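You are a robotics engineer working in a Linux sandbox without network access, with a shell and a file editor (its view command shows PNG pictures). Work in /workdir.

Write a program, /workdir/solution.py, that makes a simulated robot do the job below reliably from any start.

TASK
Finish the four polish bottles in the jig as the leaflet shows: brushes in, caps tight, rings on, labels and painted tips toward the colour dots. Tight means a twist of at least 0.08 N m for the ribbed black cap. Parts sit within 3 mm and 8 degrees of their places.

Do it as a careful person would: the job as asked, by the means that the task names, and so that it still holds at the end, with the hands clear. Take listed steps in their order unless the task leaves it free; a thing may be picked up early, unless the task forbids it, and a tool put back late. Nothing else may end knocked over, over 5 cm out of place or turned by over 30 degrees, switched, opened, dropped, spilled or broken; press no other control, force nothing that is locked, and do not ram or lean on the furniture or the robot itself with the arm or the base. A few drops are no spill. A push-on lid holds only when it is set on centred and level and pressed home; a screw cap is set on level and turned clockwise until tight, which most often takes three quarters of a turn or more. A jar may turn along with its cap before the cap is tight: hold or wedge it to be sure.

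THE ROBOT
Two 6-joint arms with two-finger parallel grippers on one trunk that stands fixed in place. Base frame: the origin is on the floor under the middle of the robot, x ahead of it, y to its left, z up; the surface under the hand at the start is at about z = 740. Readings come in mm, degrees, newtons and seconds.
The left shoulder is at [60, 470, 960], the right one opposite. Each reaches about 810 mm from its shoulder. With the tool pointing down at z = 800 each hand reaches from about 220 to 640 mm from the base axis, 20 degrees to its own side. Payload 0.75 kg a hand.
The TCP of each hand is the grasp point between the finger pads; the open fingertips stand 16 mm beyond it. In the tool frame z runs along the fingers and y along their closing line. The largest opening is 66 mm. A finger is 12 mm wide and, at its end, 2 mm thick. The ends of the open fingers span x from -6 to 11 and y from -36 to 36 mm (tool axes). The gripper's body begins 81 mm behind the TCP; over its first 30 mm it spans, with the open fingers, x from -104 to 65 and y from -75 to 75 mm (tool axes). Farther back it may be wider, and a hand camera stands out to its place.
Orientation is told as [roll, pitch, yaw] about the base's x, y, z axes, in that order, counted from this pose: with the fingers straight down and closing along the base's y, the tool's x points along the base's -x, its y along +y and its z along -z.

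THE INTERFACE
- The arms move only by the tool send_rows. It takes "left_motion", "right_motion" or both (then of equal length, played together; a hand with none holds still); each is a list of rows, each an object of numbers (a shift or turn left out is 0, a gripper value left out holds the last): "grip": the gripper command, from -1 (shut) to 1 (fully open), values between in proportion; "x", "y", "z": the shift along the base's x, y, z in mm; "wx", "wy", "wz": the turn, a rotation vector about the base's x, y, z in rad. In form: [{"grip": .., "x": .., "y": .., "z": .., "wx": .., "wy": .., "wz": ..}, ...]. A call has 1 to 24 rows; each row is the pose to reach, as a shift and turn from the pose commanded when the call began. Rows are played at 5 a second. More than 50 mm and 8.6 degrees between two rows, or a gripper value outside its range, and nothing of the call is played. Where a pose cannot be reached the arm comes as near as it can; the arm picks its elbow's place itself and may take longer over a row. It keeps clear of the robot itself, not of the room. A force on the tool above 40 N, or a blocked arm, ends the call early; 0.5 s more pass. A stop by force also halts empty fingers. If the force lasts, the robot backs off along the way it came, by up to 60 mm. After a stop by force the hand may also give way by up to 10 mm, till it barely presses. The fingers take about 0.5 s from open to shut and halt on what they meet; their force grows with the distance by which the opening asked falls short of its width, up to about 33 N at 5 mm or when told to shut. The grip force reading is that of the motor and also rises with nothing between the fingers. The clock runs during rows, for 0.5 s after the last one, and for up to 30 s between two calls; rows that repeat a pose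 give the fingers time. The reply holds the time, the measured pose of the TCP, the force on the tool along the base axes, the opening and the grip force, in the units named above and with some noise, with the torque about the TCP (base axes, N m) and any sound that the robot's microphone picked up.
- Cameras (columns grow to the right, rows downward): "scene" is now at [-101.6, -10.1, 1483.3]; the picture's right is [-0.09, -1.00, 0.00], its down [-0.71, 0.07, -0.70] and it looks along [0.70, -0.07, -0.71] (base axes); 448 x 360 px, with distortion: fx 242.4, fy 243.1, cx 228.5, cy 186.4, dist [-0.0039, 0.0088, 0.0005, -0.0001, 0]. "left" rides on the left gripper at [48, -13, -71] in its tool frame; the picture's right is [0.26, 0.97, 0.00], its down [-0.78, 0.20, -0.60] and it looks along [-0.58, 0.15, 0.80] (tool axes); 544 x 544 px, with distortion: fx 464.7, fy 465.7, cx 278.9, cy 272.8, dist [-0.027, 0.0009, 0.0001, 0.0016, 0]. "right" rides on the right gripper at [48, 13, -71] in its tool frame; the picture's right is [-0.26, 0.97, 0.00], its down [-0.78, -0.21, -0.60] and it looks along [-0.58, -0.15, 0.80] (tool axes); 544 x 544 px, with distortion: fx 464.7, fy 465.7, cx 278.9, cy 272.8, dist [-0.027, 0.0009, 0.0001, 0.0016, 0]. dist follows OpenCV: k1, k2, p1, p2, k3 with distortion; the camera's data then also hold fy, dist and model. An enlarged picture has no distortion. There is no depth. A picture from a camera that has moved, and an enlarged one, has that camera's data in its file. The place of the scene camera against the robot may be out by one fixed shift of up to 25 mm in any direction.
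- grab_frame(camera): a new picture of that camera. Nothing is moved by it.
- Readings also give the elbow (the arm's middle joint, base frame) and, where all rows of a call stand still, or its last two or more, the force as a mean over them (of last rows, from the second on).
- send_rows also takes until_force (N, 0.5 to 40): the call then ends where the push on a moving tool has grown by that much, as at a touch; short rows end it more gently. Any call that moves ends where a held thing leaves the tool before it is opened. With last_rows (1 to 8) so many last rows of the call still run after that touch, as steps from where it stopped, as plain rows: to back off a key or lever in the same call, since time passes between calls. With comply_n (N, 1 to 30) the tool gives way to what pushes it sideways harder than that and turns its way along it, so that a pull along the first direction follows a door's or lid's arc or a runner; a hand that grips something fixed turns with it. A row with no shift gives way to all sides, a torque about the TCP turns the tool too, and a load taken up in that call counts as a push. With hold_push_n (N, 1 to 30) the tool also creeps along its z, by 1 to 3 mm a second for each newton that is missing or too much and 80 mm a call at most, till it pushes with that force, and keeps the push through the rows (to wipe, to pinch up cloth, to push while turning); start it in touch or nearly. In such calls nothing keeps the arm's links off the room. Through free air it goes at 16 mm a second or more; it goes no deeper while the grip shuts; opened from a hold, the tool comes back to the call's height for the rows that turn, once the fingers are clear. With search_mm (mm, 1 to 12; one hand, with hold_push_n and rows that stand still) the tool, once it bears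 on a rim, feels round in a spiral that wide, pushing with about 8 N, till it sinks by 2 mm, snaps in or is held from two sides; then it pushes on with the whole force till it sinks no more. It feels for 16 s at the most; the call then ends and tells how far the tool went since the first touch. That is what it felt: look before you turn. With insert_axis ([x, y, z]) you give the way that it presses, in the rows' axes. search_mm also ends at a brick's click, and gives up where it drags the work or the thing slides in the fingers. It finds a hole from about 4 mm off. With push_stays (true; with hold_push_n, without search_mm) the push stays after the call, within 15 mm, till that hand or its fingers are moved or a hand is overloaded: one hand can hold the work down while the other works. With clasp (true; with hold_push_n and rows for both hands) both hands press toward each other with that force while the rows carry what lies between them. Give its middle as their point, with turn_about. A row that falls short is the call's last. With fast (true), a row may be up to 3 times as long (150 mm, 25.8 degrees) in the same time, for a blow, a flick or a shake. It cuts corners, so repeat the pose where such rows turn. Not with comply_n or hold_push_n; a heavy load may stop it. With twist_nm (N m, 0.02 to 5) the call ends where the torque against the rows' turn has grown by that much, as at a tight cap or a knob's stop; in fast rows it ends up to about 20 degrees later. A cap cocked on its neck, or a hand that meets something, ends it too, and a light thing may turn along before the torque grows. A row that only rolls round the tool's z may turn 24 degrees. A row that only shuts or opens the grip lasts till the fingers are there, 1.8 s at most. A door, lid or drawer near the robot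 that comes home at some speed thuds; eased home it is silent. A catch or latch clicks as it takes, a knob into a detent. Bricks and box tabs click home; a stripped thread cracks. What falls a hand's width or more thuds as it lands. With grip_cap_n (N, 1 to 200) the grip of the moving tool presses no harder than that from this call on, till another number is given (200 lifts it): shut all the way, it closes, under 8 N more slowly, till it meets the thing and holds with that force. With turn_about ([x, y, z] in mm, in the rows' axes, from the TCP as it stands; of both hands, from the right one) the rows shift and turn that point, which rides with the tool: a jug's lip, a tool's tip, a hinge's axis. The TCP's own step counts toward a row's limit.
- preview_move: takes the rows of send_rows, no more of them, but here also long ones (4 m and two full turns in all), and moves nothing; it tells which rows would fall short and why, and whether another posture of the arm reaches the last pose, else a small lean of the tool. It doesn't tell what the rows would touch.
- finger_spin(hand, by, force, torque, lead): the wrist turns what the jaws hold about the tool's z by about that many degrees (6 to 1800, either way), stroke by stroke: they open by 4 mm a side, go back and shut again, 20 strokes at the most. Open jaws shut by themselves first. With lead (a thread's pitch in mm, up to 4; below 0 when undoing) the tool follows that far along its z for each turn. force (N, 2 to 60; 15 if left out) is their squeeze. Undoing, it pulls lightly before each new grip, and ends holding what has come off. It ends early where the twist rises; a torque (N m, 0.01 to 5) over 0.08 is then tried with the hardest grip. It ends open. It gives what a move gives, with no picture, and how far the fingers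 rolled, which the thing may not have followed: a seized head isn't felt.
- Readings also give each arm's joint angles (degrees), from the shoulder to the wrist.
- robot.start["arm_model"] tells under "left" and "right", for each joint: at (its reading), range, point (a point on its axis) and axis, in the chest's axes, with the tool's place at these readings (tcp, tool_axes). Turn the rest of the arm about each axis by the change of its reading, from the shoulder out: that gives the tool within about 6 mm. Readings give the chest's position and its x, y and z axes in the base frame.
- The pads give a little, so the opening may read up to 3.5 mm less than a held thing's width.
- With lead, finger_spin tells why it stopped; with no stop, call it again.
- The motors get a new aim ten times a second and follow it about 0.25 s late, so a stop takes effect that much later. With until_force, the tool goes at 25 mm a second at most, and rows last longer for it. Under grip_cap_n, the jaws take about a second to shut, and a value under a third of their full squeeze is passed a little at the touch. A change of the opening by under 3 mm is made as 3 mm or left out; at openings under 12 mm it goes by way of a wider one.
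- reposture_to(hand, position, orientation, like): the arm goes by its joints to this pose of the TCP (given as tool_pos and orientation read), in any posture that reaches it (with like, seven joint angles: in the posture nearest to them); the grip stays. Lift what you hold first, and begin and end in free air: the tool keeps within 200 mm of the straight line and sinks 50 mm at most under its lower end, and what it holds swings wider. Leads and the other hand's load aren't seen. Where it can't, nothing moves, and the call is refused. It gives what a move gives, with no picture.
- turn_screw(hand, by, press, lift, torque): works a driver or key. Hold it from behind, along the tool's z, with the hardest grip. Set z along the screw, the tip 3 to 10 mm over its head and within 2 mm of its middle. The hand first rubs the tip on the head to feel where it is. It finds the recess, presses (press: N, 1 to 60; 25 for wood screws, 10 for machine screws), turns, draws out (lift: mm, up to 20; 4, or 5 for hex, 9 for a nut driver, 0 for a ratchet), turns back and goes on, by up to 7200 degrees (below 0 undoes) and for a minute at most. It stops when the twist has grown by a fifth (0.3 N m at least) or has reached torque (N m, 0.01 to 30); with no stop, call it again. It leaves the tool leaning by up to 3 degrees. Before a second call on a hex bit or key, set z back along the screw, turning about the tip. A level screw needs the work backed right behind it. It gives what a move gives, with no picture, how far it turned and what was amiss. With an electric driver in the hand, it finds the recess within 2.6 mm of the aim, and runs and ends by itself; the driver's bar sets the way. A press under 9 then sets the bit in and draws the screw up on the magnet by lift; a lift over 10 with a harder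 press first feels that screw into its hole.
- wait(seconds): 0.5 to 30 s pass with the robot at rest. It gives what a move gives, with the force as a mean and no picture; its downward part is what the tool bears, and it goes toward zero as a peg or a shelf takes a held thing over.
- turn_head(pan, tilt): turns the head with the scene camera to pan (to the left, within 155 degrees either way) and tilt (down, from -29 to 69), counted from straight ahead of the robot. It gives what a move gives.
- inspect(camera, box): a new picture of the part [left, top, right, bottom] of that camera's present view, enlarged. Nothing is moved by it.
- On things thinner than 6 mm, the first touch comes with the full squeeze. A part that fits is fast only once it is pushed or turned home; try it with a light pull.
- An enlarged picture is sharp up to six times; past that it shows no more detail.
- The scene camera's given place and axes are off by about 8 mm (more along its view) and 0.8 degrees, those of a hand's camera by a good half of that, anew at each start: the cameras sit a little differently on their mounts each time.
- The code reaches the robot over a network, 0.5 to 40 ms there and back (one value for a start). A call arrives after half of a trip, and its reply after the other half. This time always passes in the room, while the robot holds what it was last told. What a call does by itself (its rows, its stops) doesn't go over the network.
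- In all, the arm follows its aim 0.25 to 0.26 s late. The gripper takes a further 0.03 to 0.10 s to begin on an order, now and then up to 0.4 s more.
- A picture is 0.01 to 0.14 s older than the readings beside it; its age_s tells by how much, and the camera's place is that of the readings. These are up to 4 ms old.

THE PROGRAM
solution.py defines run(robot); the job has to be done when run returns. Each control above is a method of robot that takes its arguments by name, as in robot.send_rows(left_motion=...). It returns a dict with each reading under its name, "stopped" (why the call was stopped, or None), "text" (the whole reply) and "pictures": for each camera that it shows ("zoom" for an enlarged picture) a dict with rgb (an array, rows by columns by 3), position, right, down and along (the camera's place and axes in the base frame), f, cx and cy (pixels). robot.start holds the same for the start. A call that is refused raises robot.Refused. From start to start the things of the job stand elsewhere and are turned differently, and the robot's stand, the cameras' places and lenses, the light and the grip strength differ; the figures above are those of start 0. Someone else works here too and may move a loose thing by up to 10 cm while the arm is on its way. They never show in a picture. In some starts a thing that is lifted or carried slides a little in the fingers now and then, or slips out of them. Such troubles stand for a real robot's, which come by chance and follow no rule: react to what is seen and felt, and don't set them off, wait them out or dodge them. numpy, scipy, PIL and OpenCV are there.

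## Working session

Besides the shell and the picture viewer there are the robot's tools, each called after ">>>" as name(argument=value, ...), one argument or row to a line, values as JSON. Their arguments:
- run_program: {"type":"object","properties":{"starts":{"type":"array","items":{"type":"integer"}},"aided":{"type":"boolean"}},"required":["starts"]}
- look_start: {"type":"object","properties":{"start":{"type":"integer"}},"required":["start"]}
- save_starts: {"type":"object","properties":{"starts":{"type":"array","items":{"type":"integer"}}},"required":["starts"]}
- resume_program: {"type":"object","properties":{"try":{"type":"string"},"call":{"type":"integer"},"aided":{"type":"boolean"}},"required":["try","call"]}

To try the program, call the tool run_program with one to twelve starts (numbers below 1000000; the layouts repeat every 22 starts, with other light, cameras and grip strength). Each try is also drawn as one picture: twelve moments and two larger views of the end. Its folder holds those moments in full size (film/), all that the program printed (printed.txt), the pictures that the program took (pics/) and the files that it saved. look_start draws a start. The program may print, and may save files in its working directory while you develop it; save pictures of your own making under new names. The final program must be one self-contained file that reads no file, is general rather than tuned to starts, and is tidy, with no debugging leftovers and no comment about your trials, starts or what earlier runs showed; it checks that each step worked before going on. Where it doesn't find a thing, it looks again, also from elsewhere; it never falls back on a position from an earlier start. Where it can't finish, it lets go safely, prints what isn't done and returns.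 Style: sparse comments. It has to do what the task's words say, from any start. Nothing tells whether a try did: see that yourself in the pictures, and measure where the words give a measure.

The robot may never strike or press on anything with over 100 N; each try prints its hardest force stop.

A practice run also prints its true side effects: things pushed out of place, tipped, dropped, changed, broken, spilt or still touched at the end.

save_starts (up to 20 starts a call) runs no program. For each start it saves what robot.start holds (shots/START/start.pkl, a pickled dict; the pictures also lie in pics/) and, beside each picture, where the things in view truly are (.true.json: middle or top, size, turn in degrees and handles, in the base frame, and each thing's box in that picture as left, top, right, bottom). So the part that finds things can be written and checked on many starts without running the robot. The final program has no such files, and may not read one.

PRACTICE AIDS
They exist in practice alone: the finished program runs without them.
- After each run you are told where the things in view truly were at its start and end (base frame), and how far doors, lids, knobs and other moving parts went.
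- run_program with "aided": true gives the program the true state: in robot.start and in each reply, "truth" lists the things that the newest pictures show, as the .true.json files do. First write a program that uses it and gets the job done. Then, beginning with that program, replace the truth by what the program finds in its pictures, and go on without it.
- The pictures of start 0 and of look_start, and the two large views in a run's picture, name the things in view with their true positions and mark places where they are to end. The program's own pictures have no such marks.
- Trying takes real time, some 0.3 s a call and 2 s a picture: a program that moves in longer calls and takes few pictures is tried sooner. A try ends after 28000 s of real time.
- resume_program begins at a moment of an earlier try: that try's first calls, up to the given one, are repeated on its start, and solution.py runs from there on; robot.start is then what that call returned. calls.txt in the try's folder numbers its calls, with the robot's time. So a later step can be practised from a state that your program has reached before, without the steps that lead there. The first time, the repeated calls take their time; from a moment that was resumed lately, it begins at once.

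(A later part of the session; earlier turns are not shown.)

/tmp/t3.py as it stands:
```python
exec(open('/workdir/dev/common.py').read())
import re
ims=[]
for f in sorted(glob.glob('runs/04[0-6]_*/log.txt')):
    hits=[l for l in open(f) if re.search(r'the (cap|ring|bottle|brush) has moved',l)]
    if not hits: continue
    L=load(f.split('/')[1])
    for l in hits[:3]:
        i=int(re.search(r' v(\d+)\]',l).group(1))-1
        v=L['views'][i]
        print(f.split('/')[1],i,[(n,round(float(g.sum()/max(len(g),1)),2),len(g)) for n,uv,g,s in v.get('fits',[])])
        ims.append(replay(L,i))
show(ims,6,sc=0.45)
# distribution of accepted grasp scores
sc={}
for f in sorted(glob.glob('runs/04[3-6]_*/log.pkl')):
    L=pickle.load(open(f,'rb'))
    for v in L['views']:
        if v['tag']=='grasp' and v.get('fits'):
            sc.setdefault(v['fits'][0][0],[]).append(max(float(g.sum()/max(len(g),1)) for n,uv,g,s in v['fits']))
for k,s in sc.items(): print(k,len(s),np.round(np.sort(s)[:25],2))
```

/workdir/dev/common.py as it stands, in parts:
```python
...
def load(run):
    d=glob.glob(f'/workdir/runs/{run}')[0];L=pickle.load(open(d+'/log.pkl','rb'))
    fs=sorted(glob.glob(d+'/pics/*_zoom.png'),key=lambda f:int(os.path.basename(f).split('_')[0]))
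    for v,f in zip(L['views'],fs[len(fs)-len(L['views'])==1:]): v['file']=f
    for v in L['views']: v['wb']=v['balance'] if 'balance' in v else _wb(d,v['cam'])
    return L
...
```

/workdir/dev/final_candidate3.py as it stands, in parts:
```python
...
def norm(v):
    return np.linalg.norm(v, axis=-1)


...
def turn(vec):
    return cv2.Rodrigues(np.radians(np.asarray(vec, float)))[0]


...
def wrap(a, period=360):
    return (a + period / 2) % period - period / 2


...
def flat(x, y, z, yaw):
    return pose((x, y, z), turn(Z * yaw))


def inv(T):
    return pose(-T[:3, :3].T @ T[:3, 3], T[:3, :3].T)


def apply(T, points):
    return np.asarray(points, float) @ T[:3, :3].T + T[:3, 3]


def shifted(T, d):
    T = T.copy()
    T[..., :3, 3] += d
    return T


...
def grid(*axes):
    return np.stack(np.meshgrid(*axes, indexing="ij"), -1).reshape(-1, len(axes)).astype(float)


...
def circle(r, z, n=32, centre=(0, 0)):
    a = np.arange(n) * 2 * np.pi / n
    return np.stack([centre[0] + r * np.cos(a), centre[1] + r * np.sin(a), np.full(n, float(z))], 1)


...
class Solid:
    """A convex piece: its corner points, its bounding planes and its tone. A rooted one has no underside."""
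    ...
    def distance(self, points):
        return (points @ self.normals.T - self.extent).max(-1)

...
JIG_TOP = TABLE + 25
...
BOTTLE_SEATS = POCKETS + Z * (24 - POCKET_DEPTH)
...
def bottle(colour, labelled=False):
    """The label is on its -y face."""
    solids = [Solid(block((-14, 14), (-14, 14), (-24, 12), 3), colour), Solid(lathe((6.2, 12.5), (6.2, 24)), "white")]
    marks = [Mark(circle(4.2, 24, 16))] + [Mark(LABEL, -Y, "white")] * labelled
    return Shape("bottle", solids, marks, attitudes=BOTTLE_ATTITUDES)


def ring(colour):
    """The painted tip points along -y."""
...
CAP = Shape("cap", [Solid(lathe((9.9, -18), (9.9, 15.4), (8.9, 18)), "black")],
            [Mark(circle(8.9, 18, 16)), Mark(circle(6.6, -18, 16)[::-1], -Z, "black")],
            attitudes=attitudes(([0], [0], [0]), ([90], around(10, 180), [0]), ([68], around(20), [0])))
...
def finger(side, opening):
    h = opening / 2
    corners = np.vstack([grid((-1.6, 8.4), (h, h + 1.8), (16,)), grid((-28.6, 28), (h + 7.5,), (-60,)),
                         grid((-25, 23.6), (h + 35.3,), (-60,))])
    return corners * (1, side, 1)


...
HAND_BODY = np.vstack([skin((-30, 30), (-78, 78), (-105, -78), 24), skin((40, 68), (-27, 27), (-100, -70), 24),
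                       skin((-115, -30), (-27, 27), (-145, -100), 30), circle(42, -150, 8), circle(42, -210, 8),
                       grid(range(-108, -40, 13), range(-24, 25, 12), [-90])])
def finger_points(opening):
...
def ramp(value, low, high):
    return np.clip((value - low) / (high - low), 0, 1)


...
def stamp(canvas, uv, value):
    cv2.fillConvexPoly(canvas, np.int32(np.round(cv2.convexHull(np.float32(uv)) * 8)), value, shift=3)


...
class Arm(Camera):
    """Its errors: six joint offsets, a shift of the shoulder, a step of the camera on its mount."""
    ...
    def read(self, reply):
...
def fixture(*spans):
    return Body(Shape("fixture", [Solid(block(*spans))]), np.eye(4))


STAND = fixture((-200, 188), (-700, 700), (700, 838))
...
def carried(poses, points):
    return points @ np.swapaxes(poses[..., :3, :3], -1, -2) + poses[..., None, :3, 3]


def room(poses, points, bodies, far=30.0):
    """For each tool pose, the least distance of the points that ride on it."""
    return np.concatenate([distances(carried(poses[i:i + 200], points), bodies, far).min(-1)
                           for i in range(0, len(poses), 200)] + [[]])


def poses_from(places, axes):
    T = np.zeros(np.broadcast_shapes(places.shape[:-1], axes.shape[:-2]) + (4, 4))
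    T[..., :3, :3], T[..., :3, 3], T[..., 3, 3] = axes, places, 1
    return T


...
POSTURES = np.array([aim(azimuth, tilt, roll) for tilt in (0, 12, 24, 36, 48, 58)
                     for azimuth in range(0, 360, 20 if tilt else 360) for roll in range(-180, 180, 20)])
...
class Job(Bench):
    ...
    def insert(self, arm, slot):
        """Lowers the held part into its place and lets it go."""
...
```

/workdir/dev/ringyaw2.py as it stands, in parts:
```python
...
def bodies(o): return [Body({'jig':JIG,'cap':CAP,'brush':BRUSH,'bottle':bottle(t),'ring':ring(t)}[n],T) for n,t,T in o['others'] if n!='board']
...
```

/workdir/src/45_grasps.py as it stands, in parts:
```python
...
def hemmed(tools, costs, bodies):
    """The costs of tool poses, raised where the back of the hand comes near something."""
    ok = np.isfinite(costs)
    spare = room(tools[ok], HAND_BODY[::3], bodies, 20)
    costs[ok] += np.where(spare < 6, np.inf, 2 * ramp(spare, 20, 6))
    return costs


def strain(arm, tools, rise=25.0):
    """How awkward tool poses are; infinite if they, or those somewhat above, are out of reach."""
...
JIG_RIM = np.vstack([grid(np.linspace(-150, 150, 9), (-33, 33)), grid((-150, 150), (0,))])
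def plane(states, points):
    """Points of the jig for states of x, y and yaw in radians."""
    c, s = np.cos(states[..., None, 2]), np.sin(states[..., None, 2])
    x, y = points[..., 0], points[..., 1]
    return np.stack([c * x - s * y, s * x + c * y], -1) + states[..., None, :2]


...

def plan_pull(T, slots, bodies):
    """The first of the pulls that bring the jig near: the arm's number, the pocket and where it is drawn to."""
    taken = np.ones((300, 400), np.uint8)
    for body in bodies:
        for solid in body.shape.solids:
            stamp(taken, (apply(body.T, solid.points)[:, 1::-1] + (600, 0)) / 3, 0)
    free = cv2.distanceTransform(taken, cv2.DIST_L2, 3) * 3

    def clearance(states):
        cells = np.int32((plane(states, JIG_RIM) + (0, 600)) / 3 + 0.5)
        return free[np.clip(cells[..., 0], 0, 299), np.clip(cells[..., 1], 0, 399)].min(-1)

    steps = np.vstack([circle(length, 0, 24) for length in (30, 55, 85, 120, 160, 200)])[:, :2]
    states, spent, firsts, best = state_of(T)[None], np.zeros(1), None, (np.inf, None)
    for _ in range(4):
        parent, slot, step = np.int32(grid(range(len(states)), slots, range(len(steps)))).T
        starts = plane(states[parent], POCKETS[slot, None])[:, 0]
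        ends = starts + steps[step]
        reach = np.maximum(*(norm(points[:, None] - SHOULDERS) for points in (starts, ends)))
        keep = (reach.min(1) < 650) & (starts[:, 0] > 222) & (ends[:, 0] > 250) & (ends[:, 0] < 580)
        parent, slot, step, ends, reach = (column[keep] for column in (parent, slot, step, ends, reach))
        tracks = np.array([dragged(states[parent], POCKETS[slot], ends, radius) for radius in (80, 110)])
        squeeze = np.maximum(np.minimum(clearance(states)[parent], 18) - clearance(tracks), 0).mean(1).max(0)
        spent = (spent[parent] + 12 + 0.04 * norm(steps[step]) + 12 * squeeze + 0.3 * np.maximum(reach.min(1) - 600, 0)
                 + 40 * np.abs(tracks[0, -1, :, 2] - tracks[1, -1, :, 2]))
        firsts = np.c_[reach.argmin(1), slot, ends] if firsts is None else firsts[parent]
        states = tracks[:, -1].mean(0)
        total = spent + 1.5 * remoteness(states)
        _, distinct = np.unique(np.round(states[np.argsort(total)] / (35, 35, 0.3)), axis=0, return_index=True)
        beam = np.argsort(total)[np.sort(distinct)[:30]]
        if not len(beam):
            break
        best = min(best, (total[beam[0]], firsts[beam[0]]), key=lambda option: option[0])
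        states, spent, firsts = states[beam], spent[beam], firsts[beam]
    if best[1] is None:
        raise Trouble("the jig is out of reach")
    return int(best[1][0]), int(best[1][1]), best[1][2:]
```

```bash
cd /workdir && python3 - <<'E'
import json
for s in range(22):
    th=json.load(open(f'shots/{s}/pics/000_scene.true.json'))['things']
    g=lambda n:[(t['centre'][:2],t['yaw']) for t in th if t['name']==n]
    print(s,g('capping jig'),g('bottle board'),g('brush board'))
E
cat dev/log.py | head -80; cat dev/resume.txt; cat dev/common.py | head -60; nproc
```

```text
0 [([527.0, 71.0], -37.0)] [([576.0, 310.0], -90.0)] [([576.0, -245.0], -90.0)]
1 [([538.0, 131.0], 13.0)] [] []
2 [([552.0, -5.0], 156.0)] [] []
3 [([566.0, 30.0], -90.0)] [] []
4 [([544.0, -64.0], -171.0)] [] []
5 [([530.0, 61.0], 42.0)] [] []
6 [([566.0, -39.0], -6.0)] [] []
7 [([548.0, -37.0], 168.0)] [] []
8 [([553.0, 94.0], -6.0)] [] []
9 [([555.0, -5.0], -131.0)] [] []
10 [([537.0, -16.0], 148.0)] [] []
11 [([553.0, 70.0], 142.0)] [] []
12 [([552.0, 1.0], 83.0)] [] []
13 [([524.0, 127.0], -9.0)] [] []
14 [([528.0, -9.0], 99.0)] [([576.0, 310.0], -90.0)] []
15 [([532.0, 67.0], 42.0)] [] [([576.0, -245.0], -90.0)]
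16 [([547.0, -53.0], -168.0)] [] [([576.0, -245.0], -90.0)]
17 [([567.0, 20.0], 147.0)] [] []
18 [([593.0, 189.0], 2.0)] [] []
19 [([541.0, 1.0], 71.0)] [] []
20 [([544.0, 99.0], -39.0)] [([576.0, 310.0], -90.0)] []
21 [([578.0, 59.0], 82.0)] [([576.0, 310.0], -90.0)] []
import pickle, time, traceback, json, sys
np.set_printoptions(precision=2, suppress=True, linewidth=200)
LOG = dict(views=[], truth={}, n=0, t=0)
_out = open('log.txt', 'w')
_t0 = time.time()
def say(*a):
    print(f"[{LOG['n']} {LOG['t']:.0f}s v{len(LOG['views'])}]", *a, file=_out); _out.flush()
class Proxy:
    def __init__(s, robot):
        s.robot = robot; s.start = robot.start; s.Refused = robot.Refused; s.note(robot.start)
    def note(s, r):
        LOG['t'] = r.get('t', LOG['t'])
        if 'truth' in r: LOG['last'] = r['truth']
    def __getattr__(s, name):
        def call(**k):
            r = getattr(s.robot, name)(**k); LOG['n'] += 1; s.note(r)
            if name == 'send_rows': LOG.setdefault('moves', []).append((LOG['n'], {a: (b[-1] if a.endswith('motion') else b) for a, b in k.items()}, {a: b for a, b in r.items() if a not in ('pictures', 'text', 'truth')}))
            if r.get('stopped'): say('stopped:', r['stopped'])
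            for l in r.get('text', '').splitlines():
                if 'sound' in l.lower() or 'hear' in l.lower(): say('text:', l[:200])
            return r
        return call
_look = Camera.look
def look(self, *a, **k):
    v = _look(self, *a, **k); v.n = len(LOG['views'])
    d = dict(n=LOG['n'], cam=self.name, q=self.q, f=v.f, c=v.centre, T=v.T, opening=getattr(self, 'opening', None),
             tool=self.tool() if self.name != 'scene' else None, tag=sys._getframe(1).f_code.co_name, truth=LOG.get('last'), balance=self.balance)
    LOG['views'].append(d)
    return v
Camera.look = look
def record(view, f):
    if f is not None and f.count and hasattr(view, 'n'):
        m = f.source == 0; LOG['views'][view.n].setdefault('fits', []).append((f.shape.name, np.float32(view.project(f.points[m])), np.float32(f.good[m]), f.score))
_Fit = Fit.__init__
def _fit(self, views, *a, **k):
    _Fit(self, views, *a, **k)
    if sys._getframe(1).f_code.co_name not in ('at_rest', '<listcomp>', 'spot_board', 'fit_from', 'fit_at'): record(views[0], self)
Fit.__init__ = _fit
_detect = detect
def detect(views, *a, **k):
    f = _detect(views, *a, **k); record(views[0], f); return f
class _P(pickle.Pickler):
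    def persistent_id(s, o):
        if isinstance(o, Proxy): return 'robot'
        if isinstance(o, (type, Shape)):
            for k, v in globals().items():
                if v is o and k[0] != '_' and (isinstance(o, Shape) or o.__module__ == Body.__module__): return k
        if isinstance(o, View): return 'none'
class _U(pickle.Unpickler):
    def persistent_load(s, k): return s.robot if k == 'robot' else None if k == 'none' else globals()[k]
def save(B, name, quiet=False):
    with open(f"state_{LOG['n']}.pkl", 'wb') as f: _P(f).dump(B)
    if not quiet: say('==', name, 'real %.0f' % (time.time() - _t0)); dump()
def dump(): pickle.dump(LOG, open('log.pkl', 'wb'))
def restore(robot):
    """Resumes from the checkpoint named in dev/resume.txt if the robot's clock has run."""
    if robot.start['t'] < 1: return None
    run, n = open('/workdir/dev/resume.txt').read().split()
    u = _U(open(f'/workdir/runs/{run}/state_{n}.pkl', 'rb')); u.robot = robot; B = u.load(); LOG['n'] = int(n)
    for arm in B.arms: arm.read(robot.start)
    return B
038_start10 1288
import sys,glob,pickle,json,os,time
sys.path.insert(0,'/workdir/dev')
def source(upto=89):
    return ''.join(open(f).read() for f in sorted(glob.glob('/workdir/src/[0-9]*.py')) if int(os.path.basename(f)[:2])<=upto)
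for _f in sorted(glob.glob('/workdir/src/[0-9]*.py')):
    if int(os.path.basename(_f)[:2])<=89: exec(compile(open(_f).read().replace('self.poses = [moved(self.T, slip) for slip in slips]','self.poses = [moved(self.T, slip) for slip in slips]; self.points, self.source, self.good = points, source, good'),_f,'exec'))
np.set_printoptions(precision=2,suppress=True,linewidth=200)
def canvas(v,sc=1): return cv2.resize(np.uint8(np.clip(v.image,0,255)),None,fx=sc,fy=sc,interpolation=cv2.INTER_CUBIC)
def dots_on(im,uv,col=(255,0,0),sc=1,r=1.0):
    for p in uv:
        if np.all(np.abs(p)<5000): cv2.circle(im,(int(((p[0]+.5)*sc-.5)*16),int(((p[1]+.5)*sc-.5)*16)),int(16*r),col,-1,cv2.LINE_AA,4)
    return im
def fit_on(im,v,f,sc=1,k=0):
    if f.count:
        m=f.source==k;uv=v.project(f.points[m]);g=f.good[m];dots_on(im,uv[g>.6],(0,255,0),sc);dots_on(im,uv[(g<=.6)&(g>.3)],(255,255,0),sc);dots_on(im,uv[g<=.3],(255,0,0),sc)
    return im
def text_on(im,t,y=14): cv2.putText(im,t,(3,y),0,.45,(0,0,0),3);cv2.putText(im,t,(3,y),0,.45,(255,255,0),1);return im
def show(ims,nc=2,out='/workdir/m1.png',sc=1):
    h=max(i.shape[0] for i in ims);w=max(i.shape[1] for i in ims)
    W=np.zeros((h*((len(ims)+nc-1)//nc),w*nc,3),np.uint8)
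    for k,i in enumerate(ims): W[(k//nc)*h:(k//nc)*h+i.shape[0],(k%nc)*w:(k%nc)*w+i.shape[1]]=i
    if sc!=1: W=cv2.resize(W,None,fx=sc,fy=sc,interpolation=cv2.INTER_AREA)
    cv2.imwrite(out,W[...,::-1])
def load(run):
    d=glob.glob(f'/workdir/runs/{run}')[0];L=pickle.load(open(d+'/log.pkl','rb'))
    fs=sorted(glob.glob(d+'/pics/*_zoom.png'),key=lambda f:int(os.path.basename(f).split('_')[0]))
    for v,f in zip(L['views'],fs[len(fs)-len(L['views'])==1:]): v['file']=f
    for v in L['views']: v['wb']=v['balance'] if 'balance' in v else _wb(d,v['cam'])
    return L
import functools
@functools.cache
def _wb(d,cam): return white_balance(cv2.imread(f'{d}/pics/000_{cam}.png')[...,::-1])
def view_of(v):
    w=View(cv2.imread(v['file'])[...,::-1]*v['wb'],v['f'],v['c'],v['T'],[Body(fingers(v['opening']),v['tool'])] if v['cam']!='scene' else [],4 if v['cam']=='scene' else 1.5);w.meta=v;return w

def state(run,n):
    class U(pickle.Unpickler):
        def persistent_load(s,k): return None if k in('robot','none') else globals()[k]
    return U(open(glob.glob(f'/workdir/runs/{run}')[0]+f'/state_{n}.pkl','rb')).load()
def replay(L,i,sc=1):
    """The picture with the edge points of all the fits that were made first on it."""
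    v=L['views'][i];w=view_of(v);im=canvas(w,sc);t=[]
    for name,uv,g,score in v.get('fits',[]):
        dots_on(im,uv[g>.6],(0,255,0),sc);dots_on(im,uv[(g<=.6)&(g>.3)],(255,255,0),sc);dots_on(im,uv[g<=.3],(255,0,0),sc);t.append(f'{name[:4]} {score:.2f}')
    return text_on(im,f"{i} {v['tag']} "+' '.join(t))
def relocate(B,L,part,ids):
    """Runs locate on logged pictures."""
    it=iter(ids)
    def watch(*a,**k):
        try: return view_of(L['views'][next(it)])
        except StopIteration: return view_of(L['views'][ids[-1]])
    B.watch=watch
    d=detect
    def det(*a,**k):
        f=d(*a,**k); print('   detect',f and round(f.score,2),f and np.round(f.scores,2)); return f
    globals()['detect']=det
    try: B.locate(part)
    except Trouble as t: print(t)
    finally: globals()['detect']=d
    print(part.colour,part.kind,part.at,'tilt %.0f'%angle(part.T[:3,2],Z),part.oriented)
2
```

```bash
cd /workdir && sed -n '/^def spot_jig/,/^def spot_board/p' src/25_find.py; for d in runs/056_*; do echo $d $(tail -4 $d/calls.txt | tr '\n' '|'); done; ls dev/*.py | xargs grep -l "robot.start\b" | head; ls runs | tail -30 | tr '\n' ' '
```

```text
def spot_jig(view, guess=None, cov=None, filled=()):
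    """The pose of the jig that puts its dots, or the bottles in filled pockets, on blobs of their colours; or None."""
    spots = []
    for slot, colour in enumerate(COLOURS):
        uv, area = view.blobs(colour, 15)
        anchor, least, most = (POCKETS[slot] + Z * 12, 250, 2000) if slot in filled else (DOTS[slot], 60, 300)
        places = view.on_level(uv, JIG_TOP + anchor[2])
        slant = np.abs(view.rays(uv)[:, 2]) / (view.rays(uv) @ view.T[:3, 2])
        size = area / view.scale(places) ** 2 / slant
        near = True if guess is None else norm(places - apply(guess, anchor)) < 60
        keep = (size > least) & (size < most) & near
        spots.append([None] + [(slot, pixel, place @ (1, 1j, 0), anchor @ (1, 1j, 0))
                               for pixel, place in zip(uv[keep], places[keep])][:6])
    best = (1, None)
    for choice in itertools.product(*spots):
        if choice.count(None) < (2 if guess is None else 3):
            have, uv, places, anchors = map(np.array, zip(*filter(None, choice)))
            spin, origin = np.linalg.lstsq(np.c_[anchors, np.ones(len(have))], places, rcond=None)[0]
            miss = np.abs(places - origin - spin * anchors).max()
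            worth = len(have) - miss / (8 if filled else 4) - 6 * abs(abs(spin) - 1)
            if worth > best[0]:
                best = (worth, flat(origin.real, origin.imag, JIG_TOP, np.angle(spin, deg=True)), have, uv)
    if best[1] is None:
        return None
    _, T, have, uv = best
    if guess is None:
        return T
    T, prior = guess, np.linalg.inv(cov)
    for _ in range(5):
        points = apply(T, DOTS[have])
        J = np.vstack([pixel_motion(view, points, np.tile(n, (len(have), 1)), T[:3, 3]) for n in np.eye(2)])
        miss = (uv - view.project(points)).T.ravel()
        T = moved(T, np.linalg.solve(J.T @ J + prior, J.T @ miss - prior @ gap(T, guess, T[:3, 3])))
    return T


def spot_board(view, shape, others, last=None):
runs/056_start2033 1287 1962.3 s send_rows|1288 1965.8 s send_rows|1289 1965.8 s inspect|1290 1970.0 s send_rows|
runs/056_start2034 1405 2222.3 s send_rows|1406 2222.4 s inspect|1407 2228.7 s send_rows|1408 2230.6 s send_rows|
runs/056_start2035 1343 2092.6 s send_rows|1344 2095.9 s send_rows|1345 2096.0 s inspect|1346 2101.2 s send_rows|
runs/056_start2036 1394 2123.9 s send_rows|1395 2126.8 s send_rows|1396 2126.8 s inspect|1397 2131.2 s send_rows|
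runs/056_start2037 1405 2135.3 s send_rows|1406 2137.4 s send_rows|1407 2137.5 s inspect|1408 2142.0 s send_rows|
runs/056_start2038 1299 2013.8 s send_rows|1300 2013.8 s inspect|1301 2020.2 s send_rows|1302 2022.3 s send_rows|
runs/056_start2039 1332 2095.3 s send_rows|1333 2095.3 s inspect|1334 2101.7 s send_rows|1335 2103.2 s send_rows|
runs/056_start2040 1336 2045.0 s send_rows|1337 2048.4 s send_rows|1338 2048.4 s inspect|1339 2052.4 s send_rows|
runs/056_start2041 1243 1897.0 s send_rows|1244 1900.1 s send_rows|1245 1900.2 s inspect|1246 1905.0 s send_rows|
runs/056_start2042 1408 2182.6 s send_rows|1409 2186.7 s send_rows|1410 2186.7 s inspect|1411 2192.6 s send_rows|
runs/056_start2043 1502 2242.6 s send_rows|1503 2246.7 s send_rows|1504 2246.7 s inspect|1505 2251.6 s send_rows|
runs/056_start2054 1490 2247.6 s send_rows|1491 2251.7 s send_rows|1492 2251.7 s inspect|1493 2256.4 s send_rows|
dev/final_candidate.py
dev/final_candidate2.py
dev/final_candidate3.py
dev/hungrun.py
dev/log.py
dev/t3.py
dev/x0.py
050_start2019 050_start2020 050_start2021 050_start2022 051_start2018 052_start2018 053_start2018 054_start2023 054_start2024 054_start2025 054_start2026 054_start2027 054_start2028 054_start2029 054_start2030 054_start2031 054_start2032 055_start2032 056_start2033 056_start2034 056_start2035 056_start2036 056_start2037 056_start2038 056_start2039 056_start2040 056_start2041 056_start2042 056_start2043 056_start2054 
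```

```bash
cd /workdir && ls -ld --time-style=full-iso runs/054_start2023 runs/054_start2032 runs/055_start2032 runs/056_start2033 runs/056_start2054; ls runs/054_start2023 | tr '\n' ' '; echo; cat dev/t3.py; echo ------; cat dev/ok.py | head -30; echo -----; cat dev/trace.py | head -90; ls -t dev | head -8
```

```text
drwxr-xr-x 4 agent agent 4096 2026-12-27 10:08:33.578217270 +0000 runs/054_start2023
drwxr-xr-x 4 agent agent 4096 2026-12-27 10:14:22.778231998 +0000 runs/054_start2032
drwxr-xr-x 4 agent agent 4096 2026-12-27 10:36:24.738287756 +0000 runs/055_start2032
drwxr-xr-x 4 agent agent 4096 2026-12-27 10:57:10.106340284 +0000 runs/056_start2033
drwxr-xr-x 4 agent agent 4096 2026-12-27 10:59:00.986344961 +0000 runs/056_start2054
calls.txt film film.png pics printed.txt solution.py 
def run(robot):
    robot=Proxy(robot);B=Job(robot);rng=np.random.default_rng(1)
    LOG['start']={a:b for a,b in robot.start.items() if a not in('pictures','text','truth')}
    try:
        for arm in B.arms: B.park(arm)
        for arm in B.arms:
            for i in range(22):
                while True:
                    T=pose((rng.uniform(290,520),arm.side*rng.uniform(-30,330),rng.uniform(880,930)),aim(-40*arm.side+rng.uniform(-30,30),rng.choice([0,0,20,40]),rng.uniform(-150,150)))
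                    q=arm.joints(T)
                    if within_limits(q) and room(T[None],hand_points(66),[STAND,CLUTTER])[0]>25: break
                B.go(arm,q)
                arm.nudge(rng.normal(0,1,6)*(3,3,3,.5,.5,1))
                arm.play([arm.order]*3)
            B.park(arm)
    except Exception: traceback.print_exc()
    dump()
------
#!/usr/bin/env python3
# ok.py NNN : checks the last logged truth of each run
import sys,glob,pickle,os,re
import numpy as np
for d in sorted(glob.glob(f'/workdir/runs/{sys.argv[1]}_*')):
    print(os.path.basename(d), sorted(os.listdir(d))[:0], open(d+'/printed.txt').read().strip()[-150:])
-----
def traced(cls, name, show=lambda self, a, k, r: ''):
    f = getattr(cls, name)
    def g(self, *a, **k):
        r = f(self, *a, **k)
        text = show(self, a, k, r)
        if text is not None: say(name, text)
        return r
    setattr(cls, name, g)
def brief(T): return f"({T[0,3]:.1f},{T[1,3]:.1f},{T[2,3]:.1f}) yaw {heading(T[:3,0]):.0f} tilt {angle(T[:3,2],Z):.1f}"
def nm(p): return f"{p.colour[:3]}-{p.kind}"
def truth(name, near=None, within=25):
    return [(t['centre'], t['yaw'], t['tilt']) for t in LOG.get('last', []) if name in t['name'] and (near is None or norm(np.array(t['centre']) - near) < within)]
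def true_of(p, within=30): return truth({'cap': 'ribbed', 'brush': 'bottle brush', 'ring': f'{p.colour} swatch', 'bottle': f'{p.colour} bottle'}[p.kind], p.at, within if p.kind in ('cap', 'brush') else 999)
traced(Bench, 'find_jig', lambda s, a, k, r: brief(s.jig.T) + f' remote {remoteness(state_of(s.jig.T)):.0f} {truth("capping")}')
traced(Bench, 'sight_jig', lambda s, a, k, r: (f'{a[0].camera.name} FAILED' if not r else None if r.score > .7 and norm(gap(r.T, s.jig.T, apply(r.T, POCKETS[2]))[:3]) < 4 else f'{a[0].camera.name} {r.score:.2f} n{r.count} res {gap(r.T,s.jig.T)}'))
traced(Bench, 'find_boards', lambda s, a, k, r: ' | '.join(brief(b.T) for b in s.boards) + f' racked {sum(p.racked for p in s.parts)}')
traced(Bench, 'survey', lambda s, a, k, r: f'missing {[(x.name,x.tone,n) for x,n in s.missing()]}')
traced(Bench, 'search', lambda s, a, k, r: f'missing {[(x.name,x.tone,n) for x,n in s.missing()]}')
traced(Bench, 'locate', lambda s, a, k, r: f'{nm(a[0])} {brief(a[0].T)} views {len(a[0].views)} oriented {a[0].oriented} {true_of(a[0])}')
traced(Bench, 'sight_fingers', lambda s, a, k, r: f'{a[0].name} {a[0].sighted} {a[0].errors[9:]}')
traced(Job, 'pull', lambda s, a, k, r: f'{a[0].name} slot {a[1]} to {a[2]}')
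traced(Job, 'plan', lambda s, a, k, r: f'{nm(a[0])} {r.arm.name} final {r.final} cost {r.cost:.1f} w {r.width} open {r.opening:.0f} tilt {angle((a[0].T@r.reach)[:3,2],-Z):.0f}/{angle((r.target@r.grasp)[:3,2],-Z):.0f} to {brief(r.target)}')
traced(Job, 'twirl')
traced(Job, 'sight_seated', lambda s, a, k, r: None if a[1].kind != 'ring' else f'{r.score:.2f} n{r.count} {np.round(gap(r.T, a[2]), 1)} {r.cov[5, 5]:.1f} slant {angle(a[0].eye - a[1].at, Z):.0f} true {[wrap(t[1] - heading(s.jig.T[:3, 0])).round() for t in true_of(a[1])]}')
traced(Job, 'grasp', lambda s, a, k, r: f'{nm(a[0])} {brief(a[0].T)} opening {a[1].arm.opening} held {gap(a[1].arm.held,inv(a[1].grasp))[:3]}')
_sl = Job.sight_load
def sl(self, arm, view, *a):
    h = arm.held; r = _sl(self, arm, view, *a); record(view, r); d = gap(arm.held, h)
    say('sight_load', (f'{r.score:.2f} n{r.count} {np.round(d,1)}' + ' SLID' * bool(norm(d[:3]) > 4 or norm(d[3:]) > 6) if r else 'NONE'), view.camera.name * (view.camera is not arm))
    if a: say('  load tilt %.1f' % angle((arm.tool() @ arm.held)[:3, 2], Z), (arm.tool() @ arm.held)[:3, 3], truth({'cap': 'ribbed', 'brush': 'bottle brush'}.get(arm.load.kind, arm.load.colour), arm.tool()[:3, 3], 50))
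    return r
Job.sight_load = sl
traced(Job, 'lower', lambda s, a, k, r: f'short {r:.1f} miss {np.round(a[0].miss(a[1],a[2]),1)} F {a[0].force}')
traced(Job, 'rock', lambda s, a, k, r: str(r))
traced(Job, 'sight_stack', lambda s, a, k, r: 'FAILED' if r is None else None if norm((inv(s.jig.T)@r)[:3,3]-POCKETS[a[1]]-Z*8) < 2 else f'off jig {(inv(s.jig.T)@r)[:3,3]-POCKETS[a[1]]} yaw {heading((inv(s.jig.T)@r)[:3,0]):.1f}')
traced(Job, 'confirm', lambda s, a, k, r: f'OK {nm(a[0])} {a[0].slot} {true_of(a[0])} jig {truth("capping")}')
_nudge = Arm.nudge
def nudge(self, step, point=PAD, rows=1):
    T = self.tool(); r = _nudge(self, step, point, rows)
    if LOG.get('fine'): say('   ', sys._getframe(1).f_code.co_name, 'step', step[:3], 'went', gap(self.tool(), T, apply(T, point))[:3], 'push %.1f' % self.push(), 'F', self.force)
    return r
Arm.nudge = nudge
_settle = Arm.settle
def settle(self, T, point=PAD, *a, **k):
    n = LOG['n']; _settle(self, T, point, *a, **k); m = self.miss(T, point)
    if norm(m[:2]) > 1.3 or LOG.get('fine'): say('settle', LOG['n'] - n, np.round(m, 1))
Arm.settle = settle
traced(Job, 'sight_cap', lambda s, a, k, r: f'height {r[1][2,3]-r[0][2]:.1f} lean {angle(r[1][:3,2],Z):.0f} truth {truth("ribbed", r[0]+Z*35)} jig {truth("capping")}')
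_screw = Job.screw
def screw(self, arm, at):
    n = LOG['n']; r = _screw(self, arm, at)
    tw = [m[2][arm.name + '_moment'][2] for m in LOG['moves'] if m[0] > n]
    say('screw', '%.2f' % r, 'calls', len(tw), 'idle', tw[:5], 'median %.2f' % np.median(tw), 'last', tw[-9:]); return r
Job.screw = screw
traced(Job, 'stroke', lambda s, a, k, r: f'{r:.2f} q5 {a[0].q[5]:.0f}' if r else None)
_attempt = Job.attempt
def attempt(self, action, *a):
    try: r = _attempt(self, action, *a)
    except Exception: dump(); say('CRASH', traceback.format_exc()); raise
    if not r: say('TROUBLE', action.__name__, [x for x in a if isinstance(x, (str, int))], self.trouble)
    save(self, f'{action.__name__} {[x for x in a if isinstance(x, (str, int))]}', quiet=r and action.__name__ == 'advance' and not self.finished(*a))
    return r
Job.attempt = attempt
_Job, _run = Job, run
def run(robot):
    global Job
    robot = Proxy(robot); B = restore(robot)
    if B:
        for p in B.parts: p.views = []
        B.prepare = lambda: None
        _init = _Job.__init__
        _Job.__init__ = lambda self, robot: self.__dict__.update({k: v for k, v in B.__dict__.items() if k != 'prepare'})
        _Job.prepare = lambda self: None
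    _run(robot); say('END real %.0f cpu %.0f' % (time.time() - _t0, time.process_time())); dump()
final_candidate3.py
hungrun.py
hung.py
pulls.py
sheet.py
final_candidate2.py
t1.py
farmap.py
```

```bash
cd /workdir && sed -n '/^def hidden/,/^def outline/p;/^class Fit/,$p' src/20_vision.py; sed -n 55,125p src/00_base.py; tail -30 runs/054_start2023/log.txt 2>/dev/null
```

```text
def hidden(eye, points, bodies, tones=None, skip=None, grow=1.5):
    """Which points lie behind one of the bodies, or before one of their own tone."""
    reach = norm(points - eye)
    rays = (points - eye) / reach[:, None]
    out = np.zeros(len(points), bool)
    for body in bodies:
        origin, local = apply(inv(body.T), eye), rays @ body.T[:3, :3]
        for solid in body.shape.solids:
            to = solid.centre - origin
            near = np.flatnonzero(to @ to - (local @ to) ** 2 < (solid.radius + grow) ** 2)
            if skip is not None:
                near = near[skip[near] != id(solid)]
            if len(near):
                entry = solid.entry(origin, local[near], grow)
                out[near] |= entry < reach[near] - 2 * grow - 0.5
                if tones is not None and solid.tone:
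                    out[near] |= np.isfinite(entry) & (tones[near] == solid.tone)
    return out


def outline(view, shape, T, others=()):
class Fit:
    """A shape drawn onto the edges in pictures, starting from a guess with its covariance.

    The pose is the one that the first picture shows; each other camera may be off a little.
    """

    def __init__(self, views, shape, guess, cov, others=(), reach=4.0, start=None):
        self.shape, self.T, self.cov = shape, guess if start is None else start, cov
        self.score, self.count = 0.0, 0
        prior = np.linalg.inv(block_diag(cov, *[spread(*[view.slop] * 3, 0.3, 0.3, 0.3) for view in views[1:]]))
        slips = np.zeros((len(views), 6))
        for stage in np.geomspace(reach, 0.6, int(2.5 + 2 * np.log(reach / 0.6))):
            traces = [self.trace(view, moved(self.T, slip), stage, others) for view, slip in zip(views, slips)]
            counts = [len(trace[0]) for trace in traces]
            if counts[0] < 10:
                return
            points, motion, offset, clear = (np.concatenate(column) for column in zip(*traces))
            source = np.repeat(np.arange(len(views)), counts)
            J = np.hstack([motion] + [motion * (source == i)[:, None] for i in range(1, len(views))])
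            drift = np.r_[gap(self.T, guess, self.T[:3, 3]), slips[1:].ravel()]
            step = np.zeros(len(prior))
            for width in (0.4, 0.25, 0.15, 0.15):
                weight = 11 * clear / (1 + ((offset - J @ step) / width) ** 2)
                info = (J.T * weight) @ J
                step = np.linalg.solve(info + prior, (J.T * weight) @ offset - prior @ drift)
            self.T = moved(self.T, step[:6])
            slips[1:] += step[6:].reshape(-1, 6)
        good = clear / (1 + ((offset - J @ step) / 0.5) ** 4)
        self.scores = [good[source == i].sum() / max(count, 1) for i, count in enumerate(counts)]
        self.score, self.count = good.sum() / (len(points) + 2), counts[0]
        self.info, self.cov = info[:6, :6], np.linalg.inv(info + prior)[:6, :6]
        self.poses = [moved(self.T, slip) for slip in slips]

    @property
    def evidence(self):
        return (self.score - 0.4) * self.count

    def trace(self, view, T, reach, others):
        """Edge points, how they move and how far off they are, in units of the search radius."""
        points, normals, tones = outline(view, self.shape, T, view.screens + list(others))
        if not len(points):
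            return points, np.zeros((0, 6)), np.zeros(0), np.zeros(0)
        radius = max(2.0, reach * view.scale(T[:3, 3]))
        offset, clear = find_edges(view, view.project(points), normals, tones, radius)
        return points, pixel_motion(view, points, normals, T[:3, 3]) / radius, offset / radius, clear
def wrap(a, period=360):
    return (a + period / 2) % period - period / 2


def pose(p=(0, 0, 0), R=None):
    T = np.eye(4)
    T[:3, 3] = p
    if R is not None:
        T[:3, :3] = R
    return T


def flat(x, y, z, yaw):
    return pose((x, y, z), turn(Z * yaw))


def inv(T):
    return pose(-T[:3, :3].T @ T[:3, 3], T[:3, :3].T)


def apply(T, points):
    return np.asarray(points, float) @ T[:3, :3].T + T[:3, 3]


def shifted(T, d):
    T = T.copy()
    T[..., :3, 3] += d
    return T


def moved(T, step, about=None):
    """T after a shift step[:3] and a turn step[3:] about a point."""
    about = T[:3, 3] if about is None else about
    R = turn(step[3:])
    return pose(R @ (T[:3, 3] - about) + about + step[:3], R @ T[:3, :3])


def gap(A, B, about=None):
    """The step that takes B to A."""
    about = B[:3, 3] if about is None else about
    D = A @ inv(B)
    return np.r_[apply(D, about) - about, turn_of(D[:3, :3])]


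def screws(axes, through, about):
    """Motion of a point for one degree about each axis, as columns."""
    axes = np.asarray(axes, float)
    return np.hstack([np.radians(np.cross(axes, about - np.asarray(through))), axes]).T


def slides(axes):
    axes = np.asarray(axes, float)
    return np.hstack([axes, 0 * axes]).T


def frame_with_z(z, x_hint=X):
    z = unit(np.asarray(z, float))
    x = x_hint - z * (x_hint @ z)
    x = unit(x if norm(x) > 1e-3 else np.cross(Y, z))
    return np.stack([x, np.cross(z, x), z], 1)


def grid(*axes):
    return np.stack(np.meshgrid(*axes, indexing="ij"), -1).reshape(-1, len(axes)).astype(float)


def spread(*sigmas):
    return np.diag(np.square(np.array(sigmas, float)))


# -------------------------------------------------------------- kinematics
```

```bash
cd /workdir && cp -r src src_c3 && python3 - <<'E'
import re
p='src/45_grasps.py'; s=open(p).read()
old=s[s.index('def plan_pull'):s.index('    steps = np.vstack([circle(length')]
new='''def clearance_from(bodies):
    """A function that tells, for states of the jig, how far it is from the bodies."""
    taken = np.ones((300, 400), np.uint8)
    for body in bodies:
        for solid in body.shape.solids:
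            stamp(taken, (apply(body.T, solid.points)[:, 1::-1] + (600, 0)) / 3, 0)
    free = cv2.distanceTransform(taken, cv2.DIST_L2, 3) * 3

    def clearance(states):
        cells = np.int32((plane(states, JIG_RIM) + (0, 600)) / 3 + 0.5)
        return free[np.clip(cells[..., 0], 0, 299), np.clip(cells[..., 1], 0, 399)].min(-1)

    return clearance


def cheapest(states, costs, count=30):
    """The numbers of the cheapest states that differ from each other, the best first."""
    order = np.argsort(costs)
    _, distinct = np.unique(np.round(states[order] / (35, 35, 0.3)), axis=0, return_index=True)
    return order[np.sort(distinct)[:count]]


def plan_pull(T, slots, bodies):
    """The first of the pulls that bring the jig near: the arm's number, the pocket and where it is drawn to."""
    clearance = clearance_from(bodies)
'''
s=s.replace(old,new)
old=s[s.index('        _, distinct = np.unique(np.round(states[np.argsort(total)]'):s.index('        if not len(beam)')]
s=s.replace(old,'        beam = cheapest(states, total)\n')
open(p,'w').write(s)
E
cat > src/47_push.py <<'E'


# ---------------------------------------------------- pushing the jig back

SIDES = np.array([flat(x, 33 * side, 0, -90 * side) for x in (-135, -72, 0, 72, 135) for side in (-1, 1)]
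                 + [flat(150 * side, 0, 0, 90 + 90 * side) for side in (-1, 1)])
PUSHES = np.int32(grid(range(len(SIDES)), (-15, 0, 15), (12, 25, 45, 70, 100)))
STACK = np.vstack([shape.surface + Z * up for shape, up in ((bottle(None), 0), (ring(None), 17), (CAP, 30))])
ROW = fixture((-122, 122), (-34, 17), (0, 56))


def poses_of(states):
    return np.array([flat(x, y, JIG_TOP, np.degrees(yaw)) for x, y, yaw in states])


def astray(states, home):
    """How far the jig is from its own place, a degree counted as two millimetres."""
    return norm(states[..., :2] - home[:2]) + 2 * np.abs(wrap(np.degrees(states[..., 2] - home[2])))


def pushed(side, slant, length, spin_radius=95, steps=6):
    """The states, in its own frame, through which the jig slides under a push of steady direction."""
    at, force = SIDES[side][:3, 3], turn(Z * slant) @ SIDES[side][:3, 0]
    spin = np.cross(at, force) / spin_radius ** 2
    runs = np.linspace(0, length / norm(force + np.cross(spin, at)), steps)
    shifts = [turn(np.degrees(spin * run / 2)) @ force * run * np.sinc(spin[2] * run / 2 / np.pi) for run in runs]
    return np.array(shifts) + np.outer(runs, spin)


@functools.cache
def touches(side):
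    """Tool poses in the jig's frame at which the shut fingers touch a side, clear of the bottles; and their costs."""
    axes = POSTURES[(POSTURES[:, 0, 2] > -0.05) & (POSTURES[:, 2, 2] < -0.6)]
    points = carried(poses_from(0 * Z, axes), finger_points(0))
    rise = -15 - points[..., 2].min(1)
    ahead = np.where(points[..., 2] + rise[:, None] < 1, points[..., 0], -np.inf).argmax(1)
    tools = SIDES[side] @ poses_from(np.c_[-points[np.arange(len(axes)), ahead, :2], rise], axes)
    stacks = np.vstack([STACK + seat for seat in BOTTLE_SEATS if norm(seat - SIDES[side][:3, 3]) < 90])
    shut, backs = Solid(finger_points(0)[np.r_[:8, 72:88, -8:0]]), np.linalg.inv(tools)
    spare = np.array([shut.distance(apply(back, stacks)).min() for back in backs])
    spare = np.minimum(spare, room(tools, HAND_BODY, [ROW]) - 6)
    return tools[spare > 6], 5 * ramp(spare[spare > 6], 22, 6)


def handling(arm, jigs, side, bodies, every=1):
    """For each pose of the jig, how awkward each way of touching a side is; infinite if it cannot be done."""
    tools, costs = (column[::every] for column in touches(side))
    tools = jigs[:, None] @ tools
    costs = costs + strain(arm, tools, 60)
    return hemmed(shifted(tools, -8 * (jigs @ SIDES[side])[:, None, :3, 0]), costs, bodies)


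def plan_push(arms, T, home, bodies):
    """The first of the pushes that bring the jig home: arm, side, tool pose and track in the jig's frame."""
    clearance, tracks = clearance_from(bodies), np.array([pushed(*push) for push in PUSHES])
    ways = [np.array([handling(arm, T @ poses_of(track[[0, 3, 5]] * (1, 1, 1)), side, bodies).max(0) for arm in arms])
            for track, side in zip(tracks, PUSHES[:, 0])]
E
python3 - <<'E'
import sys,time; sys.path.insert(0,'/workdir/dev')
exec(open('/workdir/dev/common.py').read())
t=time.time()
for side in range(12):
    tools,c=touches(side); print(side,SIDES[side][:2,3],len(tools),[(c<k).sum() for k in (.1,1,2,3,4)], 'upright ones', c[tools[:,2,2]<-.99].round(1),'%.1f'%(time.time()-t))
print(len(STACK), pushed(0,0,100), pushed(4,15,100))
print(finger_points(0)[np.r_[:8, 72:88, -8:0]])
E
```

```text
0 [-135.  -33.] 0 [np.int64(0), np.int64(0), np.int64(0), np.int64(0), np.int64(0)] upright ones [] 0.0
1 [-135.   33.] 0 [np.int64(0), np.int64(0), np.int64(0), np.int64(0), np.int64(0)] upright ones [] 0.1
2 [-72. -33.] 0 [np.int64(0), np.int64(0), np.int64(0), np.int64(0), np.int64(0)] upright ones [] 0.2
3 [-72.  33.] 0 [np.int64(0), np.int64(0), np.int64(0), np.int64(0), np.int64(0)] upright ones [] 0.3
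4 [  0. -33.] 0 [np.int64(0), np.int64(0), np.int64(0), np.int64(0), np.int64(0)] upright ones [] 0.3
5 [ 0. 33.] 0 [np.int64(0), np.int64(0), np.int64(0), np.int64(0), np.int64(0)] upright ones [] 0.4
6 [ 72. -33.] 0 [np.int64(0), np.int64(0), np.int64(0), np.int64(0), np.int64(0)] upright ones [] 0.5
7 [72. 33.] 0 [np.int64(0), np.int64(0), np.int64(0), np.int64(0), np.int64(0)] upright ones [] 0.6
8 [135. -33.] 0 [np.int64(0), np.int64(0), np.int64(0), np.int64(0), np.int64(0)] upright ones [] 0.6
9 [135.  33.] 0 [np.int64(0), np.int64(0), np.int64(0), np.int64(0), np.int64(0)] upright ones [] 0.7
10 [-150.    0.] 0 [np.int64(0), np.int64(0), np.int64(0), np.int64(0), np.int64(0)] upright ones [] 0.7
11 [150.   0.] 0 [np.int64(0), np.int64(0), np.int64(0), np.int64(0), np.int64(0)] upright ones [] 0.8
678 [[ 0.    0.    0.  ]
 [ 0.32  6.53 -0.1 ]
 [ 1.27 12.99 -0.2 ]
 [ 2.86 19.33 -0.29]
 [ 5.05 25.49 -0.39]
 [ 7.83 31.4  -0.49]] [[ -0.     0.     0.  ]
 [ -4.95  19.2   -0.02]
 [ -9.54  38.49  -0.04]
 [-13.77  57.87  -0.06]
 [-17.64  77.32  -0.08]
 [-21.13  96.84  -0.09]]
[[ -1.6    0.    16.  ]
 [ -1.6   -1.8   16.  ]
 [  1.73   0.    16.  ]
 [  1.73  -1.8   16.  ]
 [  5.07   0.    16.  ]
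 [  5.07  -1.8   16.  ]
 [  8.4    0.    16.  ]
 [  8.4   -1.8   16.  ]
 [-28.6   -7.5  -60.  ]
 [-25.   -35.3  -60.  ]
 [ -9.73  -7.5  -60.  ]
 [ -8.8  -35.3  -60.  ]
 [  9.13  -7.5  -60.  ]
 [  7.4  -35.3  -60.  ]
 [ 28.    -7.5  -60.  ]
 [ 23.6  -35.3  -60.  ]
 [ -1.6    0.    16.  ]
 [ -1.6    1.8   16.  ]
 [  1.73   0.    16.  ]
 [  1.73   1.8   16.  ]
 [  5.07   0.    16.  ]
 [  5.07   1.8   16.  ]
 [  8.4    0.    16.  ]
 [  8.4    1.8   16.  ]
 [-28.6    7.5  -60.  ]
 [-25.    35.3  -60.  ]
 [ -9.73   7.5  -60.  ]
 [ -8.8   35.3  -60.  ]
 [  9.13   7.5  -60.  ]
 [  7.4   35.3  -60.  ]
 [ 28.     7.5  -60.  ]
 [ 23.6   35.3  -60.  ]]
```

```bash
cd /workdir && cat > src/47_push.py <<'E'


# ---------------------------------------------------- pushing the jig back

SIDES = np.array([flat(x, 33 * side, 0, -90 * side) for x in (-135, -72, 0, 72, 135) for side in (-1, 1)]
                 + [flat(150 * side, 0, 0, 90 + 90 * side) for side in (-1, 1)])
PUSHES = np.int32(grid(range(len(SIDES)), (-15, 0, 15), (12, 25, 45, 70, 100)))
STACK = np.vstack([shape.surface + Z * up for shape, up in ((bottle(None), 0), (ring(None), 17), (CAP, 30))])
ROW = fixture((-122, 122), (-34, 17), (JIG_TOP, JIG_TOP + 56))
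SHUT = Solid(np.vstack([finger(side, 0) for side in (-1, 1)]))
BERTH = 10.0


def poses_of(states):
    return np.array([flat(x, y, JIG_TOP, np.degrees(yaw)) for x, y, yaw in states])


def slid(states, shifts):
    """States of the jig after shifts in its own frame."""
    return np.concatenate([plane(states, shifts[..., None, :2])[..., 0, :], states[..., 2:] + shifts[..., 2:]], -1)


def astray(states, home):
    """How far the jig is from its own place, a degree counted as two millimetres."""
    return norm(states[..., :2] - home[:2]) + 2 * np.abs(wrap(np.degrees(states[..., 2] - home[2])))


def pushed(side, slant, length, spin_radius=95):
    """The shifts, in its own frame, through which the jig slides under a push of steady direction on a side."""
    at, force = SIDES[side][:3, 3], turn(Z * slant) @ SIDES[side][:3, 0]
    spin = np.cross(at, force) / spin_radius ** 2
    runs = np.linspace(0, length / norm(force + np.cross(spin, at)), 9)
    shifts = [turn(np.degrees(spin * run / 2)) @ force * run * np.sinc(spin[2] * run / 2 / np.pi) for run in runs]
    return np.array(shifts) + np.outer(runs, spin)


@functools.cache
def touches(side):
    """Tool poses in the jig's frame at which the shut fingers touch a side, clear of the bottles; and their costs."""
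    axes = POSTURES[(POSTURES[:, 0, 2] > -0.05) & (POSTURES[:, 2, 2] < -0.6)]
    points = carried(poses_from(0 * Z, axes), finger_points(0))
    rise = -15 - points[..., 2].min(1)
    foremost = np.where(points[..., 2] + rise[:, None] < 1, points[..., 0], -np.inf).argmax(1)
    tools = SIDES[side] @ poses_from(np.c_[-points[np.arange(len(axes)), foremost, :2], rise], axes)
    stacks = np.vstack([STACK + seat for seat in BOTTLE_SEATS if norm(seat - SIDES[side][:3, 3]) < 90])
    spare = np.minimum([SHUT.distance(apply(inv(tool), stacks)).min() for tool in tools],
                       room(shifted(tools, Z * JIG_TOP), HAND_BODY, [ROW]) - 6)
    return tools[spare > 6], 5 * ramp(spare[spare > 6], 22, 6)


def handling(arms, states, side, bodies, every=1):
    """How awkward it is to touch a side, by arm, state of the jig and way of touching; infinite if it cannot be."""
    jigs, (tools, costs) = poses_of(states), touches(side)
    tools = jigs[:, None] @ shifted(tools[::every], -BERTH * SIDES[side][:3, 0])
    return np.array([hemmed(tools, costs[::every] + strain(arm, tools, 60), bodies) for arm in arms])
E
python3 - <<'E'
import sys,time; sys.path.insert(0,'/workdir/dev')
exec(open('/workdir/dev/common.py').read())
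t=time.time()
for side in range(12):
    tools,c=touches(side); print(side,SIDES[side][:2,3],len(tools),[int((c<k).sum()) for k in (.1,1,2,3,4)], 'upright ones', c[tools[:,2,2]<-.99].round(1),'%.1f'%(time.time()-t))
class R: start=pickle.load(open('shots/0/start.pkl','rb'))
arms=[Arm(R,'left'),Arm(R,'right')]
for st in ((305,0,-90),(305,0,90),(320,0,-90),(320,0,90),(340,0,-77),(340,0,110),(360,0,90),(450,0,90),(550,0,90),(550,50,0),(550,-50,170)):
    s=np.array([[st[0],st[1],np.radians(st[2])]]); t=time.time()
    print(st,np.array([handling(arms,s,k,[STAND]).min() for k in range(12)]).round(1),'%.2f'%(time.time()-t))
E
```

```text
0 [-135.  -33.] 386 [51, 93, 140, 228, 297] upright ones [4.2 4.1 4.1 4.  4.9] 0.1
1 [-135.   33.] 477 [6, 134, 252, 336, 400] upright ones [4.4 4.4 4.2 4.1 4.1 4.1 4.1] 0.1
2 [-72. -33.] 286 [12, 21, 59, 108, 189] upright ones [4.4 4.8 4.1 3.5 4.5 3.5 4.1 4.8] 0.2
3 [-72.  33.] 391 [57, 102, 155, 217, 296] upright ones [4.1 4.6 4.1 4.7 4.7 3.8 4.6 4.6 3.8 4.7 4.7 4.1 4.6] 0.3
4 [  0. -33.] 243 [12, 21, 55, 103, 171] upright ones [4.4 4.8 4.1 3.5 4.5 3.5 4.1 4.8] 0.4
5 [ 0. 33.] 346 [54, 98, 138, 191, 265] upright ones [4.1 4.6 4.1 4.7 4.7 3.8 4.6 4.6 3.8 4.7 4.7 4.1 4.6] 0.5
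6 [ 72. -33.] 286 [12, 21, 59, 108, 189] upright ones [4.4 4.8 4.1 3.5 4.5 3.5 4.1 4.8] 0.6
7 [72. 33.] 391 [57, 102, 155, 217, 296] upright ones [4.1 4.6 4.1 4.7 4.7 3.8 4.6 4.6 3.8 4.7 4.7 4.1 4.6] 0.7
8 [135. -33.] 386 [51, 93, 140, 228, 297] upright ones [4.9 4.  4.1 4.1 4.2] 0.7
9 [135.  33.] 477 [6, 134, 252, 336, 400] upright ones [4.5 4.1 4.1 4.1 4.1 4.2 4.4] 0.8
10 [-150.    0.] 604 [173, 235, 315, 421, 511] upright ones [4.1 4.1 4.3 3.8 3.6 4.2 4.1 4.1] 0.8
11 [150.   0.] 604 [173, 235, 315, 421, 511] upright ones [4.1 4.1 4.1 4.2 3.6 3.8 4.3 4.1] 0.9
(305, 0, -90) [2.3 0.7 4.5 0.7 4.5 1.5 4.5 0.7 2.3 0.7 0.6 0.6] 0.04
(305, 0, 90) [0.8 2.8 1.6 3.9 3.1 3.8 1.6 3.9 0.8 2.8 0.6 0.6] 0.04
(320, 0, -90) [2.2 0.6 4.1 0.7 4.1 2.  4.1 0.7 2.2 0.6 0.6 0.6] 0.04
(320, 0, 90) [0.8 2.1 1.7 2.4 3.4 2.4 1.7 2.4 0.8 2.1 0.6 0.6] 0.04
(340, 0, -77) [2.9 0.7 3.8 0.7 2.7 1.4 1.7 1.4 1.4 0.8 0.6 0.5] 0.04
(340, 0, 110) [0.7 1.2 3.2 0.6 2.5 0.7 1.2 1.8 0.9 3.7 0.5 0.7] 0.04
(360, 0, 90) [0.8 1.5 2.7 0.7 4.8 0.7 2.7 0.7 0.8 1.5 0.6 0.6] 0.03
(450, 0, 90) [0.8 1.1 5.1 0.6 inf 0.7 5.1 0.6 0.8 1.1 0.5 0.5] 0.03
(550, 0, 90) [inf 0.8 inf 0.7 inf 1.3 inf 0.7 inf 0.8 0.6 0.6] 0.03
(550, 50, 0) [0.8 1.  1.4 0.7 2.6 1.  inf 2.  inf inf 0.6 inf] 0.03
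(550, -50, 170) [inf 2.9 inf 1.5 5.3 0.8 1.7 0.6 0.9 0.8 inf 0.6] 0.03
```

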